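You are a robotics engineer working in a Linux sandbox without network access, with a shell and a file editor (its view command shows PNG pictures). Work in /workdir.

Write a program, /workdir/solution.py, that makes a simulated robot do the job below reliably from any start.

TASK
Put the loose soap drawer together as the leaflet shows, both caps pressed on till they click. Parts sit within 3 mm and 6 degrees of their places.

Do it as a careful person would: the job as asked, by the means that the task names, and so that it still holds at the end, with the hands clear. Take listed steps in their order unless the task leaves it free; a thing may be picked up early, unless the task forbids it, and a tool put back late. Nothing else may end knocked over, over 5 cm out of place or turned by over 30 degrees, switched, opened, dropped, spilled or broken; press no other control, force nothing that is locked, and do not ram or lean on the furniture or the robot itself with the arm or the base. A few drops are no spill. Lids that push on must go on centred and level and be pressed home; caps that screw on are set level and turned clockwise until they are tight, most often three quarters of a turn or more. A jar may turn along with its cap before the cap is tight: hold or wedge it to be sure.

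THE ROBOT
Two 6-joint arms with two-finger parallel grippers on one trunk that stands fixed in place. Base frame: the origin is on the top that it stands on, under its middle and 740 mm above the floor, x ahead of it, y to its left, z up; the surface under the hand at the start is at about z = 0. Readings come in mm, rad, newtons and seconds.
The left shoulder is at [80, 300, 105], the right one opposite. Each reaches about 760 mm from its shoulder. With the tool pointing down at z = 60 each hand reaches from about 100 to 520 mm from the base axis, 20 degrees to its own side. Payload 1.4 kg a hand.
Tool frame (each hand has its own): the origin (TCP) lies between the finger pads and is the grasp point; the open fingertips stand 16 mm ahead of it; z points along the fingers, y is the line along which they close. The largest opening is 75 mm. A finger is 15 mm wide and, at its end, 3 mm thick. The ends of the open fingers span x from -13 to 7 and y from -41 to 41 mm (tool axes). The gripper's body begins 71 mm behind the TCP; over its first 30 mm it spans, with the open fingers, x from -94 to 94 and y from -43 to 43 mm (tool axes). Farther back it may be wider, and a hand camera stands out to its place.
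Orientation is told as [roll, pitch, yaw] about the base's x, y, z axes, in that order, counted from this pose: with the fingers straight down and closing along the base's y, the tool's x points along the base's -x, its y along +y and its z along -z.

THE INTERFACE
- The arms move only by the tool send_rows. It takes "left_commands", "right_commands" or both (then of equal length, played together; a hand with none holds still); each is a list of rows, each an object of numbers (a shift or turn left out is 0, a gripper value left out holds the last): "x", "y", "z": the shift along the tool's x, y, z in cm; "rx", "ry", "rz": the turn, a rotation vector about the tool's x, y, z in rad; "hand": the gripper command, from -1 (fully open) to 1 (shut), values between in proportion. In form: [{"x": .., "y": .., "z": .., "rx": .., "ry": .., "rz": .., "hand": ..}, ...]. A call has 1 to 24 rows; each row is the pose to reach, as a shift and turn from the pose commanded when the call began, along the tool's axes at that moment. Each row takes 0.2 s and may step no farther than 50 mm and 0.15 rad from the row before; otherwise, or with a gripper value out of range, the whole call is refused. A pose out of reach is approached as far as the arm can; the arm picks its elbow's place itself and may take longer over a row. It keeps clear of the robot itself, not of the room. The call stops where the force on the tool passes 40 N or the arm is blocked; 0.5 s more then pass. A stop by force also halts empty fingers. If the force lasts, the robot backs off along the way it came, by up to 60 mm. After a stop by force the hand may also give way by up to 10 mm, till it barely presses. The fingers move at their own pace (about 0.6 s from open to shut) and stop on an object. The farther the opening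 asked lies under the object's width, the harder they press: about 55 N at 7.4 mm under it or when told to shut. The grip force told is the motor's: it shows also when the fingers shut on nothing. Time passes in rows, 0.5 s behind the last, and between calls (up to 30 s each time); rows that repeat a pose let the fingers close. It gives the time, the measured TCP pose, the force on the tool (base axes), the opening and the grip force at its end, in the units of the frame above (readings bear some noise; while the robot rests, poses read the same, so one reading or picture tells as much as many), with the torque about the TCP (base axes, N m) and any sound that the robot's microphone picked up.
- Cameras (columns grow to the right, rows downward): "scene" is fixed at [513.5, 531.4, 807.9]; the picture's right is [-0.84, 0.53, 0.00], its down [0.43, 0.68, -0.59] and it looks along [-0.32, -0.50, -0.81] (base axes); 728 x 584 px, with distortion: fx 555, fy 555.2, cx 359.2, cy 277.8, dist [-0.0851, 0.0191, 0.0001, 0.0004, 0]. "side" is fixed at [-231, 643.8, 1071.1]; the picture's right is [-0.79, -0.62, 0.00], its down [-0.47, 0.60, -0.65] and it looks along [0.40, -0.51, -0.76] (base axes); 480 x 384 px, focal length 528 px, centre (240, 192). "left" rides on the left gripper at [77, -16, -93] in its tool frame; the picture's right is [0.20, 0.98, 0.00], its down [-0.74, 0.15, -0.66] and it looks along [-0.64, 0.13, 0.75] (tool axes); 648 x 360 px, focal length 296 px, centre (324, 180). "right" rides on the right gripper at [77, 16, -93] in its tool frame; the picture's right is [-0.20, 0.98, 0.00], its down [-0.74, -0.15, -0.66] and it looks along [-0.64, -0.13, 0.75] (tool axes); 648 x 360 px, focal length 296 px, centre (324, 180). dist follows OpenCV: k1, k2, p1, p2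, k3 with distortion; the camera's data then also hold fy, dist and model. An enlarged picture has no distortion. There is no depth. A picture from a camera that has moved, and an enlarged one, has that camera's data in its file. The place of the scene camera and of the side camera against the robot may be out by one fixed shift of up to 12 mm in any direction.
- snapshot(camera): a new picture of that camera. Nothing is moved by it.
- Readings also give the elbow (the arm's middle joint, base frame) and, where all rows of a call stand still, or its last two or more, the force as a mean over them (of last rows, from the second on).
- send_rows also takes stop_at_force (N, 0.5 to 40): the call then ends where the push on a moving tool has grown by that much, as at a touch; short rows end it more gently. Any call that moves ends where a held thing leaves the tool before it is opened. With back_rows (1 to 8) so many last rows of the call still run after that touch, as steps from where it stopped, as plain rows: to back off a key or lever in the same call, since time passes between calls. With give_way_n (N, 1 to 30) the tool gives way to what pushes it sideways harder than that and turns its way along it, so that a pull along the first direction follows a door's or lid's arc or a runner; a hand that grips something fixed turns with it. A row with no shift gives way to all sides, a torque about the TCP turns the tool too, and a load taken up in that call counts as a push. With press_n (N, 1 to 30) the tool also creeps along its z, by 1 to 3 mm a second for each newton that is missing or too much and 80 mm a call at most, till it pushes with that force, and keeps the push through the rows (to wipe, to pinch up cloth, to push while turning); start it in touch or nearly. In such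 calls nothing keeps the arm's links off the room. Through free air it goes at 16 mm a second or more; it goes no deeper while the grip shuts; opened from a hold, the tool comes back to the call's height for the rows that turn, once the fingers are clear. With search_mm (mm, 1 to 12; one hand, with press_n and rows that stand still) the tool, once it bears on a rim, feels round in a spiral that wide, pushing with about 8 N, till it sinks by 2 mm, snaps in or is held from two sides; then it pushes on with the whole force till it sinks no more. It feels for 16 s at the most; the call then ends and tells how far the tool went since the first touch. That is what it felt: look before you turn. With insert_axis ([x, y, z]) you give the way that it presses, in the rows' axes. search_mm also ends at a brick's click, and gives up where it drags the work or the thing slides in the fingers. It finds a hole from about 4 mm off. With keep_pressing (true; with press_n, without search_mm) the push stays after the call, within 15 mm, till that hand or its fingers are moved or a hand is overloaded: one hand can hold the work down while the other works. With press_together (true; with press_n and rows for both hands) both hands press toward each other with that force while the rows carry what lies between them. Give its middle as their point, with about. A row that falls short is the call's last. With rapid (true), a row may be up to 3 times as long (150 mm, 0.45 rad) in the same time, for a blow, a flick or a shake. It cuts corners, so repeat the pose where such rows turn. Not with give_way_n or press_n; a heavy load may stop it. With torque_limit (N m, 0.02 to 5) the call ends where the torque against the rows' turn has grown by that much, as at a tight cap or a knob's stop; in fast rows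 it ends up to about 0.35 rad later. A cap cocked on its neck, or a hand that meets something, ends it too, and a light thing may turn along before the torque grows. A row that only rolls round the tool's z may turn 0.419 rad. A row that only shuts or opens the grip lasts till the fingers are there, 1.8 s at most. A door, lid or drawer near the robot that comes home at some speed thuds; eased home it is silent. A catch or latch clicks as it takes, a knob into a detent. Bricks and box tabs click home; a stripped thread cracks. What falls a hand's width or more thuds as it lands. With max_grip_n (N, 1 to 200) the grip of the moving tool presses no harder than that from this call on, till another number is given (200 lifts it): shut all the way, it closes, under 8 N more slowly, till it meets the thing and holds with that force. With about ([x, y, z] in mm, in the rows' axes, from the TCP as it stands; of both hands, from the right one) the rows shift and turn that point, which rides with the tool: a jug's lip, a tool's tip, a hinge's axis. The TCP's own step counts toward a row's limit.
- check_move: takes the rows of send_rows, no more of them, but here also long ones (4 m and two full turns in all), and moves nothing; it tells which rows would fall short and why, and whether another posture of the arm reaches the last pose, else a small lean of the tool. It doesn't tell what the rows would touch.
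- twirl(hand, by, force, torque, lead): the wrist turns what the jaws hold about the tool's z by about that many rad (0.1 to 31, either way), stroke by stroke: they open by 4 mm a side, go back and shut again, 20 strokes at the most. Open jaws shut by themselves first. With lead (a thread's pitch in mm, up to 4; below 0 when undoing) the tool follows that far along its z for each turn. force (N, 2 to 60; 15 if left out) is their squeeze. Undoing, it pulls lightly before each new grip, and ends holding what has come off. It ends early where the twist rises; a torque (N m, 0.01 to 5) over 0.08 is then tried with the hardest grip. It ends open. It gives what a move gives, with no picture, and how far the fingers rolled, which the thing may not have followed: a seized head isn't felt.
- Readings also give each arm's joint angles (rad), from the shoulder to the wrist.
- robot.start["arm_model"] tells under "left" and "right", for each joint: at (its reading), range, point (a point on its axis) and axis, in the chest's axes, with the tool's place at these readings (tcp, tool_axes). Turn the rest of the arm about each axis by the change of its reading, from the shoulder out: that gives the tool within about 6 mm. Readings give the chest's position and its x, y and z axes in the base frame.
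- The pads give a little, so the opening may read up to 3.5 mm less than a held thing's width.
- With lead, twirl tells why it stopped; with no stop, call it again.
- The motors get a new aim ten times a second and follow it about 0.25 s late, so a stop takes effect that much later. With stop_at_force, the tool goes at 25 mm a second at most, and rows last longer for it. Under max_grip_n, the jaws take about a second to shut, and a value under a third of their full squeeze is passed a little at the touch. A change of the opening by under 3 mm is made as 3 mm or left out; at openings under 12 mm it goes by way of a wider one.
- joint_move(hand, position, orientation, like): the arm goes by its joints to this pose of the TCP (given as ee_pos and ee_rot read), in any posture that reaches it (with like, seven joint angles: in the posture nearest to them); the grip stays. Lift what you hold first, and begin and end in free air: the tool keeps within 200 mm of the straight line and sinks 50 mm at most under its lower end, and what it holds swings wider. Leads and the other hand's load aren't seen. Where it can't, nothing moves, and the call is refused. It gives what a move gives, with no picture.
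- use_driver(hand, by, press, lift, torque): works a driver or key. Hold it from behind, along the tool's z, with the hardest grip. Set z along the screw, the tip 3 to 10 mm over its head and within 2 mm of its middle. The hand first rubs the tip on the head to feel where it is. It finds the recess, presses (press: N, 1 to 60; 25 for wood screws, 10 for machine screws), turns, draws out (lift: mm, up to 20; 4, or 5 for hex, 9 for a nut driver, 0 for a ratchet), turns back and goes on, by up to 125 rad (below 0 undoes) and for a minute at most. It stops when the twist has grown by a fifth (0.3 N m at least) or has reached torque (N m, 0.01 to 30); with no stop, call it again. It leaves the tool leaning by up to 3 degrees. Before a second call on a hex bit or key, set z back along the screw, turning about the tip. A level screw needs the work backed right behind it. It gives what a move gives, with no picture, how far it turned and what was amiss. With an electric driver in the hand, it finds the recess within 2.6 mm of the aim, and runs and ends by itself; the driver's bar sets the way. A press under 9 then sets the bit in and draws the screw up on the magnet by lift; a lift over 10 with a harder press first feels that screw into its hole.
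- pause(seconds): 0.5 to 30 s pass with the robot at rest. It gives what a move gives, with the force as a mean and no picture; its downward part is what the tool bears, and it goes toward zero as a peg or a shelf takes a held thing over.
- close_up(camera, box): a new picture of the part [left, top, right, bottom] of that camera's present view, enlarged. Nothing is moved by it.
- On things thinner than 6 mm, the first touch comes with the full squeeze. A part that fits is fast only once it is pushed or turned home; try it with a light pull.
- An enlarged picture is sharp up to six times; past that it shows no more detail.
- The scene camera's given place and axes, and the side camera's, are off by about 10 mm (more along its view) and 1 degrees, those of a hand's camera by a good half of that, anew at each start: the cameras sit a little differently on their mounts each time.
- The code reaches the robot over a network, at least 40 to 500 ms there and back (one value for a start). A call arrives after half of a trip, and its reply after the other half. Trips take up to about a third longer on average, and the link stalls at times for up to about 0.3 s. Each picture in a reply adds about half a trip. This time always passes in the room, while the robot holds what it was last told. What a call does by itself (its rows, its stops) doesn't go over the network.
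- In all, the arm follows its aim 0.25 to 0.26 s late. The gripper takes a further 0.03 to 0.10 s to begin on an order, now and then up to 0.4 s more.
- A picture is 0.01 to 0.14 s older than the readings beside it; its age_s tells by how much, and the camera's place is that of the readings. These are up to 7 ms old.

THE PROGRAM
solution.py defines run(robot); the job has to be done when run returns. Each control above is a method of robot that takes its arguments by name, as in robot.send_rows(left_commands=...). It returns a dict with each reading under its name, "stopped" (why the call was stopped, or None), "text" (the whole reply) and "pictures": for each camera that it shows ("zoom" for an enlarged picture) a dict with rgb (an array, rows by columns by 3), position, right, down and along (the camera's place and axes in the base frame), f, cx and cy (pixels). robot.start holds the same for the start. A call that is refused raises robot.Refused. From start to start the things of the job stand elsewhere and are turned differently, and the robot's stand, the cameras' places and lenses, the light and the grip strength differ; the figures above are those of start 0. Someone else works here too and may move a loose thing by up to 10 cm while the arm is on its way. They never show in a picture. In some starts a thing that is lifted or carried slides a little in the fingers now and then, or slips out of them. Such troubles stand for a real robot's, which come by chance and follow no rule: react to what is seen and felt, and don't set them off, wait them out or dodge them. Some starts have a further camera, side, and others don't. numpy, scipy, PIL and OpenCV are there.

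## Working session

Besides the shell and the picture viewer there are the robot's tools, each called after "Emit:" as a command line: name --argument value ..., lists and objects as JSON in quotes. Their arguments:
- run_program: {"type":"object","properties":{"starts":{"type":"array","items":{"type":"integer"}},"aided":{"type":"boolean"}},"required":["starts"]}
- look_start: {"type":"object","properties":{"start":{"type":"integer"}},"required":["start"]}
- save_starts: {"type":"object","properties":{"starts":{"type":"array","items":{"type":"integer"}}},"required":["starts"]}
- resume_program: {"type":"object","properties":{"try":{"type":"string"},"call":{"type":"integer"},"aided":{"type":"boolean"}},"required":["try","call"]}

Start 0 reads:
clock: 0.0
left_ee_pos: [399.4, 296.6, 117.2]
left_ee_rot: [-0.007, -0.007, 0.007]
left_contact_force: [0.3, -0.1, -0.5]
left_ft_torque: [0.02, 0.01, -0.02]
left_width: 75.1
left_grip_force: 0.0
left_joint angles: [0.005, 0.428, 0.0, 1.332, 1.374, 1.564, 0.012]
left_elbow: [190.1, 299.0, 344.9]
right_ee_pos: [399.5, -296.3, 130.7]
right_ee_rot: [0.011, -0.007, -0.008]
right_contact_force: [0.5, -0.2, -0.7]
right_ft_torque: [0.0, 0.04, 0.02]
right_width: 75.1
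right_grip_force: 0.1
right_joint angles: [0.005, 0.435, 0.0, 1.271, 1.429, 1.56, 0.012]
right_elbow: [191.0, -298.9, 345.0]
chest position: [-0.0, -0.0, 105.0]
chest axes: [[1.0, 0.0, 0.0], [0.0, 1.0, 0.0], [0.0, 0.0, 1.0]]
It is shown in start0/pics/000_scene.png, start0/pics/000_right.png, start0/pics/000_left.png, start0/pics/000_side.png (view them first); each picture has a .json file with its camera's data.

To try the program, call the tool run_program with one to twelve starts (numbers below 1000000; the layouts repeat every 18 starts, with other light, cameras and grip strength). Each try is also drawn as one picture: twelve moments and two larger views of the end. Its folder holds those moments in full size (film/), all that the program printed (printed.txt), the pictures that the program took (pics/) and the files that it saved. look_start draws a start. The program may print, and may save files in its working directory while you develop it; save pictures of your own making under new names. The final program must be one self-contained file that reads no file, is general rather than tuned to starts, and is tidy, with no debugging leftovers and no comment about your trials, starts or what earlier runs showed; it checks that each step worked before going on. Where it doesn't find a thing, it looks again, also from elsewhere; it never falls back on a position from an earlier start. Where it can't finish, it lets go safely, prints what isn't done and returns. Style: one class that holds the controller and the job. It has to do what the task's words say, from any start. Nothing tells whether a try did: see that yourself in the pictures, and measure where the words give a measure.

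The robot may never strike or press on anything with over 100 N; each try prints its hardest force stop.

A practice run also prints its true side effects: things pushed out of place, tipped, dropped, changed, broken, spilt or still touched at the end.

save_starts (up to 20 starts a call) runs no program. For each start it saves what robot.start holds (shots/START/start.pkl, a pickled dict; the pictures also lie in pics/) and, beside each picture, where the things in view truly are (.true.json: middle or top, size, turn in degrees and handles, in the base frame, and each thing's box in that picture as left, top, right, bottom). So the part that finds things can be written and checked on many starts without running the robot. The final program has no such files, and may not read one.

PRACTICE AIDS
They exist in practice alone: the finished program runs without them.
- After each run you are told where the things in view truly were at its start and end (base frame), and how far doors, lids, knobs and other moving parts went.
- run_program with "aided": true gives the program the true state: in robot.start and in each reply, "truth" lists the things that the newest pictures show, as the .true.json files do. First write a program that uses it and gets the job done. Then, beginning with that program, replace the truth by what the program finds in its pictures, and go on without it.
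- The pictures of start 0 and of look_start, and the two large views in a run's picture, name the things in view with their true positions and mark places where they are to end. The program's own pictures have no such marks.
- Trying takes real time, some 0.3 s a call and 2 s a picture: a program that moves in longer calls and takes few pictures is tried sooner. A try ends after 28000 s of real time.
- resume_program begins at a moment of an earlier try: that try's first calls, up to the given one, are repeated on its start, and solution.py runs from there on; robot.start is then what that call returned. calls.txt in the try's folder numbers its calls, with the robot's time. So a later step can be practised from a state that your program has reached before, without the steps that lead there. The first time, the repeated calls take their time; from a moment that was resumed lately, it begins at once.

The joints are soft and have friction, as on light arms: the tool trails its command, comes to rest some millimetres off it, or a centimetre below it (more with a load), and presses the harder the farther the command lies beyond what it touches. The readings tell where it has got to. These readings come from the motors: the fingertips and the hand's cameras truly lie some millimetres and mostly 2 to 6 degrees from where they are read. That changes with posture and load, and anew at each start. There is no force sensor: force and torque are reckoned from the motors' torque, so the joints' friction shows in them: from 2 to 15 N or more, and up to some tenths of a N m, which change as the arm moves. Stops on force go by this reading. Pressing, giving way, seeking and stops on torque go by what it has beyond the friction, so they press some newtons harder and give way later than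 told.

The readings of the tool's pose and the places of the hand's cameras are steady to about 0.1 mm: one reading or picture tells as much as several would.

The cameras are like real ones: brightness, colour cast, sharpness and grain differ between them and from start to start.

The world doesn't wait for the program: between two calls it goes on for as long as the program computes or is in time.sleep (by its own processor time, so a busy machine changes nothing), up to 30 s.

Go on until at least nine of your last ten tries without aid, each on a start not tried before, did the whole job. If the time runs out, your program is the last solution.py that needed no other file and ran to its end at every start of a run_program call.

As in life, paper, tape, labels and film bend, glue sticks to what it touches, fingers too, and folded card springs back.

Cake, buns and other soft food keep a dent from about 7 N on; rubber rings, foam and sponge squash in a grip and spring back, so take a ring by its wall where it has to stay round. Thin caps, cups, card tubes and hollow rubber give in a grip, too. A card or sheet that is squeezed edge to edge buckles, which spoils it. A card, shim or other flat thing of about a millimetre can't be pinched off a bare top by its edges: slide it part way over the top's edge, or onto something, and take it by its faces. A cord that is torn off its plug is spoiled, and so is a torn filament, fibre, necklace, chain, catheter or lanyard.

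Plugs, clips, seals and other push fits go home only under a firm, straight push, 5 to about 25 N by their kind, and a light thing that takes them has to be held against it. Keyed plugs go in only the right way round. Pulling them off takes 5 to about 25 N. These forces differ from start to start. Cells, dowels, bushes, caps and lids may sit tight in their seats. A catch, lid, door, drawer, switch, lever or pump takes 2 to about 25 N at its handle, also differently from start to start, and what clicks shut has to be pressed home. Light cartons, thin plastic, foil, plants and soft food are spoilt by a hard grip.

```bash
cd /workdir; ls -laR . | head -60; cat start0/pics/*.json
```

```text
.:
total 16
drwxr-xr-x  4 agent agent 4096 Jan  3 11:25 .
drwxr-xr-x 22 root  root  4096 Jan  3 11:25 ..
drwxr-xr-x  2 agent agent 4096 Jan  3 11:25 pics
drwxr-xr-x  3 agent agent 4096 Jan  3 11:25 start0

./pics:
total 8
drwxr-xr-x 2 agent agent 4096 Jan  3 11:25 .
drwxr-xr-x 4 agent agent 4096 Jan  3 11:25 ..

./start0:
total 12
drwxr-xr-x 3 agent agent 4096 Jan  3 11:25 .
drwxr-xr-x 4 agent agent 4096 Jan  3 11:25 ..
drwxr-xr-x 2 agent agent 4096 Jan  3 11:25 pics

./start0/pics:
total 1544
drwxr-xr-x 2 agent agent   4096 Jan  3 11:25 .
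drwxr-xr-x 3 agent agent   4096 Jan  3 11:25 ..
-rw-r--r-- 1 agent agent    195 Jan  1  1970 000_left.json
-rw-r--r-- 1 agent agent 257055 Jan  1  1970 000_left.png
-rw-r--r-- 1 agent agent    192 Jan  1  1970 000_right.json
-rw-r--r-- 1 agent agent 282642 Jan  1  1970 000_right.png
-rw-r--r-- 1 agent agent    272 Jan  1  1970 000_scene.json
-rw-r--r-- 1 agent agent 640087 Jan  1  1970 000_scene.png
-rw-r--r-- 1 agent agent    197 Jan  1  1970 000_side.json
-rw-r--r-- 1 agent agent 367146 Jan  1  1970 000_side.png
{"position": [321.7, 280.9, 210.9], "right": [-0.2116, 0.9774, -0.009], "down": [0.7314, 0.1644, 0.6618], "along": [0.6484, 0.1333, -0.7496], "f": 296.2, "cx": 324.0, "cy": 180.0, "age_s": 0.028}{"position": [322.8, -281.1, 224.2], "right": [0.21, 0.9776, 0.0121], "down": [0.7317, -0.1654, 0.6612], "along": [0.6484, -0.13, -0.7502], "f": 296.2, "cx": 324.0, "cy": 180.0, "age_s": 0.04}{"position": [513.5, 531.4, 807.9], "right": [-0.845, 0.5348, 0.0], "down": [0.4315, 0.6819, -0.5907], "along": [-0.3159, -0.4991, -0.8069], "f": 555.0, "cx": 359.2, "cy": 277.8, "fy": 555.2, "dist": [-0.0851, 0.0191, 0.0001, 0.0004, 0], "model": "radial", "age_s": 0.101}{"position": [-231.0, 643.8, 1071.1], "right": [-0.7861, -0.618, 0.0], "down": [-0.4713, 0.5995, -0.6469], "along": [0.3998, -0.5085, -0.7626], "f": 527.5, "cx": 240.0, "cy": 192.0, "age_s": 0.072}
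```

View /workdir/start0/pics/000_scene.png

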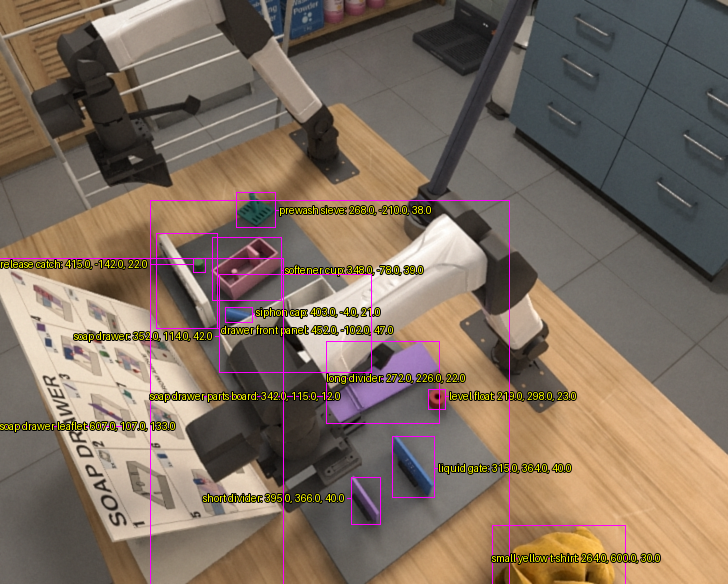

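View /workdir/start0/pics/000_right.png

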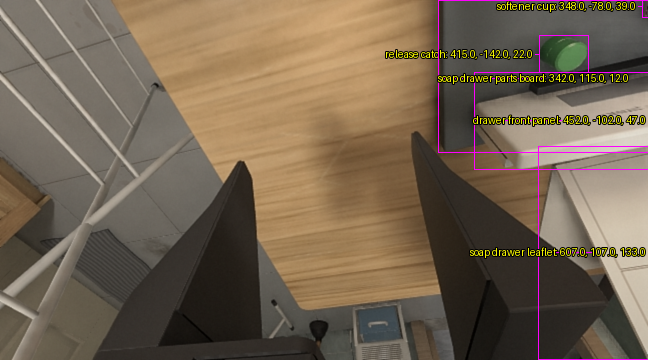

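View /workdir/start0/pics/000_left.png

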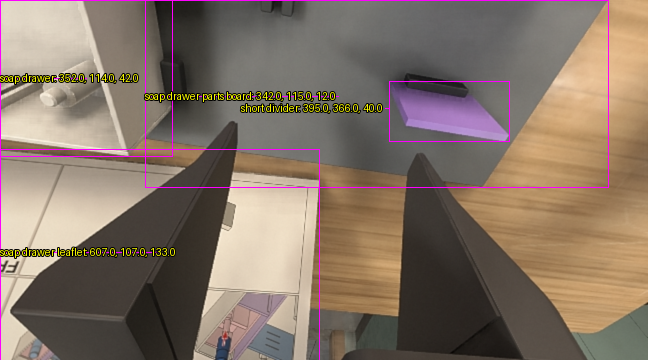

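View /workdir/start0/pics/000_side.png

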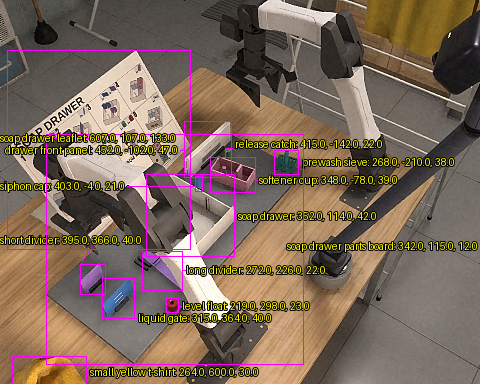

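Emit:
save_starts --starts '[0,1,2,3,4,5,6,7,8,9,10,11,12,13,14,15,16,17]'

```text
shots/0: start.pkl, pics/000_scene.true.json, pics/000_right.true.json, pics/000_left.true.json, pics/000_side.true.json
shots/1: start.pkl, pics/000_scene.true.json, pics/000_right.true.json, pics/000_left.true.json, pics/000_side.true.json
shots/2: start.pkl, pics/000_scene.true.json, pics/000_right.true.json, pics/000_left.true.json, pics/000_side.true.json
shots/3: start.pkl, pics/000_scene.true.json, pics/000_right.true.json, pics/000_left.true.json, pics/000_side.true.json
shots/4: start.pkl, pics/000_scene.true.json, pics/000_right.true.json, pics/000_left.true.json, pics/000_side.true.json
shots/5: start.pkl, pics/000_scene.true.json, pics/000_right.true.json, pics/000_left.true.json, pics/000_side.true.json
shots/6: start.pkl, pics/000_scene.true.json, pics/000_right.true.json, pics/000_left.true.json, pics/000_side.true.json
shots/7: start.pkl, pics/000_scene.true.json, pics/000_right.true.json, pics/000_left.true.json, pics/000_side.true.json
shots/8: start.pkl, pics/000_scene.true.json, pics/000_right.true.json, pics/000_left.true.json, pics/000_side.true.json
shots/9: start.pkl, pics/000_scene.true.json, pics/000_right.true.json, pics/000_left.true.json, pics/000_side.true.json
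shots/10: start.pkl, pics/000_scene.true.json, pics/000_right.true.json, pics/000_left.true.json, pics/000_side.true.json
shots/11: start.pkl, pics/000_scene.true.json, pics/000_right.true.json, pics/000_left.true.json, pics/000_side.true.json
shots/12: start.pkl, pics/000_scene.true.json, pics/000_right.true.json, pics/000_left.true.json, pics/000_side.true.json
shots/13: start.pkl, pics/000_scene.true.json, pics/000_right.true.json, pics/000_left.true.json, pics/000_side.true.json
shots/14: start.pkl, pics/000_scene.true.json, pics/000_right.true.json, pics/000_left.true.json, pics/000_side.true.json
shots/15: start.pkl, pics/000_scene.true.json, pics/000_right.true.json, pics/000_left.true.json, pics/000_side.true.json
shots/16: start.pkl, pics/000_scene.true.json, pics/000_right.true.json, pics/000_left.true.json, pics/000_side.true.json
shots/17: start.pkl, pics/000_scene.true.json, pics/000_right.true.json, pics/000_left.true.json, pics/000_side.true.json
```

Emit:
look_start --start 1

```text
clock: 0.0
left_ee_pos: [398.9, 296.5, 132.4]
left_ee_rot: [-0.009, -0.007, 0.005]
left_contact_force: [0.7, -0.3, 0.4]
left_ft_torque: [-0.01, 0.01, 0.04]
left_width: 75.0
left_grip_force: 0.1
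left_joint angles: [0.005, 0.433, 0.0, 1.264, 1.438, 1.562, 0.01]
left_elbow: [190.9, 299.0, 344.8]
right_ee_pos: [399.0, -297.1, 131.8]
right_ee_rot: [0.007, -0.005, -0.009]
right_contact_force: [-0.9, -0.8, -0.2]
right_ft_torque: [0.0, -0.02, 0.0]
right_width: 75.0
right_grip_force: 0.0
right_joint angles: [0.003, 0.433, 0.0, 1.267, 1.435, 1.564, 0.012]
right_elbow: [191.0, -299.0, 345.0]
chest position: [-0.1, -0.1, 105.2]
chest axes: [[1.0, 0.0, 0.0], [0.0, 1.0, 0.0], [0.0, 0.0, 1.0]]
pictures: runs/002_start1/pics/000_scene.png, runs/002_start1/pics/000_right.png, runs/002_start1/pics/000_left.png, runs/002_start1/pics/000_side.png
```

```bash
cd /workdir; ls shots/0 shots/0/pics; cat shots/0/pics/000_scene.true.json; echo; python3 -c "
import pickle
d=pickle.load(open('shots/0/start.pkl','rb'))
for k,v in d.items():
    if k=='pictures':
        for kk,vv in v.items(): print(kk,{a:(b if a!='rgb' else b.shape) for a,b in vv.items()})
    else: print(k,repr(v))
"; nproc; free -g; python3 -c "import cv2,scipy,numpy,sys;print(cv2.__version__,scipy.__version__,numpy.__version__,sys.version)"; pip list 2>/dev/null
```

```text
shots/0:
pics
start.pkl

shots/0/pics:
000_left.json
000_left.png
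000_left.true.json
000_right.json
000_right.png
000_right.true.json
000_scene.json
000_scene.png
000_scene.true.json
000_side.json
000_side.png
000_side.true.json
{"time_s": 0.0, "things": [{"name": "long divider", "centre": [272.0, 226.0, 22.0], "size": [14.0, 183.0, 55.0], "yaw": -88.0, "tilt": 85, "foot_top_z": [11.0, 32.0], "box": [326, 341, 439, 423]}, {"name": "short divider", "centre": [395.0, 366.0, 40.0], "size": [57.0, 4.0, 55.0], "yaw": -88.0, "tilt": 0, "foot_top_z": [12.0, 67.0], "box": [351, 477, 380, 524]}, {"name": "liquid gate", "centre": [315.0, 364.0, 40.0], "size": [81.0, 4.0, 55.0], "yaw": -88.0, "tilt": 0, "foot_top_z": [12.0, 67.0], "box": [392, 436, 434, 497]}, {"name": "softener cup", "centre": [348.0, -78.0, 39.0], "size": [53.0, 106.0, 54.0], "yaw": -78.0, "tilt": 0, "foot_top_z": [12.0, 66.0], "box": [212, 237, 281, 300]}, {"name": "prewash sieve", "centre": [268.0, -210.0, 38.0], "size": [52.0, 57.0, 52.0], "yaw": 18.0, "tilt": 0, "foot_top_z": [12.0, 64.0], "box": [236, 192, 275, 227]}, {"name": "level float", "centre": [219.0, 298.0, 23.0], "size": [24.0, 24.0, 22.0], "yaw": 19.0, "tilt": 0, "foot_top_z": [12.0, 34.0], "box": [428, 389, 445, 409]}, {"name": "drawer front panel", "centre": [452.0, -102.0, 47.0], "size": [176.0, 21.0, 70.0], "yaw": -88.0, "tilt": 0, "foot_top_z": [12.0, 82.0], "box": [156, 233, 217, 328]}, {"name": "siphon cap", "centre": [403.0, -4.0, 21.0], "size": [19.0, 19.0, 42.0], "yaw": -140.0, "tilt": 90, "foot_top_z": [8.0, 35.0], "box": [225, 307, 252, 322]}, {"name": "release catch", "centre": [415.0, -142.0, 22.0], "size": [18.0, 18.0, 20.0], "yaw": 147.0, "tilt": 0, "foot_top_z": [12.0, 32.0], "box": [193, 258, 205, 272]}, {"name": "soap drawer", "centre": [352.0, 114.0, 42.0], "size": [164.0, 190.0, 60.0], "yaw":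 -88.0, "tilt": 0, "foot_top_z": [12.0, 72.0], "box": [219, 274, 371, 372]}, {"name": "soap drawer parts board", "centre": [342.0, 115.0, 12.0], "size": [660.0, 270.0, 24.0], "yaw": -88.0, "tilt": 0, "foot_top_z": [0.0, 24.0], "box": [150, 200, 509, 591]}, {"name": "soap drawer leaflet", "centre": [607.0, 107.0, 133.0], "size": [420.0, 193.0, 265.0], "yaw": -85.0, "tilt": 0, "foot_top_z": [0.0, 265.0], "box": [-17, 258, 283, 596]}, {"name": "small yellow t-shirt", "centre": [264.0, 600.0, 30.0], "corners": [[358.0, 604.0, 26.0], [219.0, 694.0, 5.0], [159.0, 564.0, 5.0], [279.0, 524.0, 63.0]], "top_z": 100.0, "own_corners": [[210.0, 582.0, 1.0], [221.0, 645.0, 1.0], [243.0, 694.0, 1.0], [309.0, 583.0, 1.0]], "lies_open": 0.21, "neck": [250.0, 650.0, 33.0], "box": [492, 525, 625, 596]}]}
stopped None
text 'clock: 0.0\nleft_ee_pos: [399.4, 296.6, 117.2]\nleft_ee_rot: [-0.007, -0.007, 0.007]\nleft_contact_force: [0.3, -0.1, -0.5]\nleft_ft_torque: [0.02, 0.01, -0.02]\nleft_width: 75.1\nleft_grip_force: 0.0\nleft_joint angles: [0.005, 0.428, 0.0, 1.332, 1.374, 1.564, 0.012]\nleft_elbow: [190.1, 299.0, 344.9]\nright_ee_pos: [399.5, -296.3, 130.7]\nright_ee_rot: [0.011, -0.007, -0.008]\nright_contact_force: [0.5, -0.2, -0.7]\nright_ft_torque: [0.0, 0.04, 0.02]\nright_width: 75.1\nright_grip_force: 0.1\nright_joint angles: [0.005, 0.435, 0.0, 1.271, 1.429, 1.56, 0.012]\nright_elbow: [191.0, -298.9, 345.0]\nchest position: [-0.0, -0.0, 105.0]\nchest axes: [[1.0, 0.0, 0.0], [0.0, 1.0, 0.0], [0.0, 0.0, 1.0]]'
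clock 0.0
left_ee_pos [399.4, 296.6, 117.2]
left_ee_rot [-0.007, -0.007, 0.007]
left_contact_force [0.3, -0.1, -0.5]
left_ft_torque [0.02, 0.01, -0.02]
left_width 75.1
left_grip_force 0.0
left_joint angles [0.005, 0.428, 0.0, 1.332, 1.374, 1.564, 0.012]
left_elbow [190.1, 299.0, 344.9]
right_ee_pos [399.5, -296.3, 130.7]
right_ee_rot [0.011, -0.007, -0.008]
right_contact_force [0.5, -0.2, -0.7]
right_ft_torque [0.0, 0.04, 0.02]
right_width 75.1
right_grip_force 0.1
right_joint angles [0.005, 0.435, 0.0, 1.271, 1.429, 1.56, 0.012]
right_elbow [191.0, -298.9, 345.0]
chest position [-0.0, -0.0, 105.0]
chest axes [[1.0, 0.0, 0.0], [0.0, 1.0, 0.0], [0.0, 0.0, 1.0]]
scene {'position': array([513.5, 531.4, 807.9]), 'right': array([-0.845 ,  0.5348,  0.    ]), 'down': array([ 0.4315,  0.6819, -0.5907]), 'along': array([-0.3159, -0.4991, -0.8069]), 'f': 555.0, 'cx': 359.2, 'cy': 277.8, 'fy': 555.2, 'dist': array([-0.0851,  0.0191,  0.0001,  0.0004,  0.    ]), 'model': 'radial', 'age_s': 0.101, 'rgb': (584, 728, 3)}
right {'position': array([ 322.8, -281.1,  224.2]), 'right': array([0.21  , 0.9776, 0.0121]), 'down': array([ 0.7317, -0.1654,  0.6612]), 'along': array([ 0.6484, -0.13  , -0.7502]), 'f': 296.2, 'cx': 324.0, 'cy': 180.0, 'age_s': 0.04, 'rgb': (360, 648, 3)}
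left {'position': array([321.7, 280.9, 210.9]), 'right': array([-0.2116,  0.9774, -0.009 ]), 'down': array([0.7314, 0.1644, 0.6618]), 'along': array([ 0.6484,  0.1333, -0.7496]), 'f': 296.2, 'cx': 324.0, 'cy': 180.0, 'age_s': 0.028, 'rgb': (360, 648, 3)}
side {'position': array([-231. ,  643.8, 1071.1]), 'right': array([-0.7861, -0.618 ,  0.    ]), 'down': array([-0.4713,  0.5995, -0.6469]), 'along': array([ 0.3998, -0.5085, -0.7626]), 'f': 527.5, 'cx': 240.0, 'cy': 192.0, 'age_s': 0.072, 'rgb': (384, 480, 3)}
arm_model {'left': {'at': [0.00471, 0.42813, 0.0, 1.33238, 1.37357, 1.56312, 0.01257], 'range': [[-2.58309, 3.01942], [-1.53589, 2.05949], [0.0, 0.0], [0.03491, 3.05433], [-1.53589, 1.53589], [0.03491, 3.10669], [-2.05949, 2.05949]], 'point': [[60.0, 300.0, -40.9], [80.0, 299.9, 0.0], [80.0, 299.9, 0.0], [189.6, 299.4, 240.2], [441.5, 298.2, 252.9], [481.6, 298.0, 179.2], [442.3, 297.9, 143.6]], 'axis': [[0.0, 0.0, -1.0], [0.0048, 1.0, 0.0], [0.0, 0.0, 0.0], [0.0048, 1.0, 0.0], [0.0048, 1.0, 0.0], [1.0, -0.0048, 0.0076], [-0.0075, 0.0077, 0.9999]], 'slides': [False, False, False, False, False, False, False], 'tcp': [399.3, 296.5, 12.3], 'tool_axes': [[-0.9999, -0.0078, -0.0075], [-0.0077, 0.9999, -0.0078], [0.0075, -0.0077, -0.9999]]}, 'right': {'at': [0.00454, 0.43371, 0.0, 1.2713, 1.42925, 1.56085, 0.01292], 'range': [[-2.58309, 3.01942], [-1.53589, 2.05949], [0.0, 0.0], [0.03491, 3.05433], [-1.53589, 1.53589], [0.03491, 3.10669], [-2.05949, 2.05949]], 'point': [[60.0, -300.0, -40.9], [80.0, -299.9, 0.0], [80.0, -299.9, 0.0], [190.9, -299.4, 239.6], [441.8, -298.3, 266.3], [481.8, -298.1, 192.6], [442.6, -297.9, 157.0]], 'axis': [[0.0, 0.0, 1.0], [-0.0045, 1.0, 0.0], [0.0, 0.0, 0.0], [-0.0045, 1.0, 0.0], [-0.0045, 1.0, 0.0], [-1.0, -0.0045, -0.0073], [0.0073, 0.0099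, -0.9999]], 'slides': [False, False, False, False, False, False, False], 'tcp': [399.5, -296.3, 25.7], 'tool_axes': [[-0.9999, 0.0084, -0.0072], [0.0083, 0.9999, 0.01], [0.0073, 0.0099, -0.9999]]}}
2
               total        used        free      shared  buff/cache   available
Mem:               3           0           3           0           0           3
Swap:              0           0           0
4.12.0 1.16.1 2.3.5 3.13.15 (main, Aug  5 2026, 12:25:43) [GCC 15.3.0]
```

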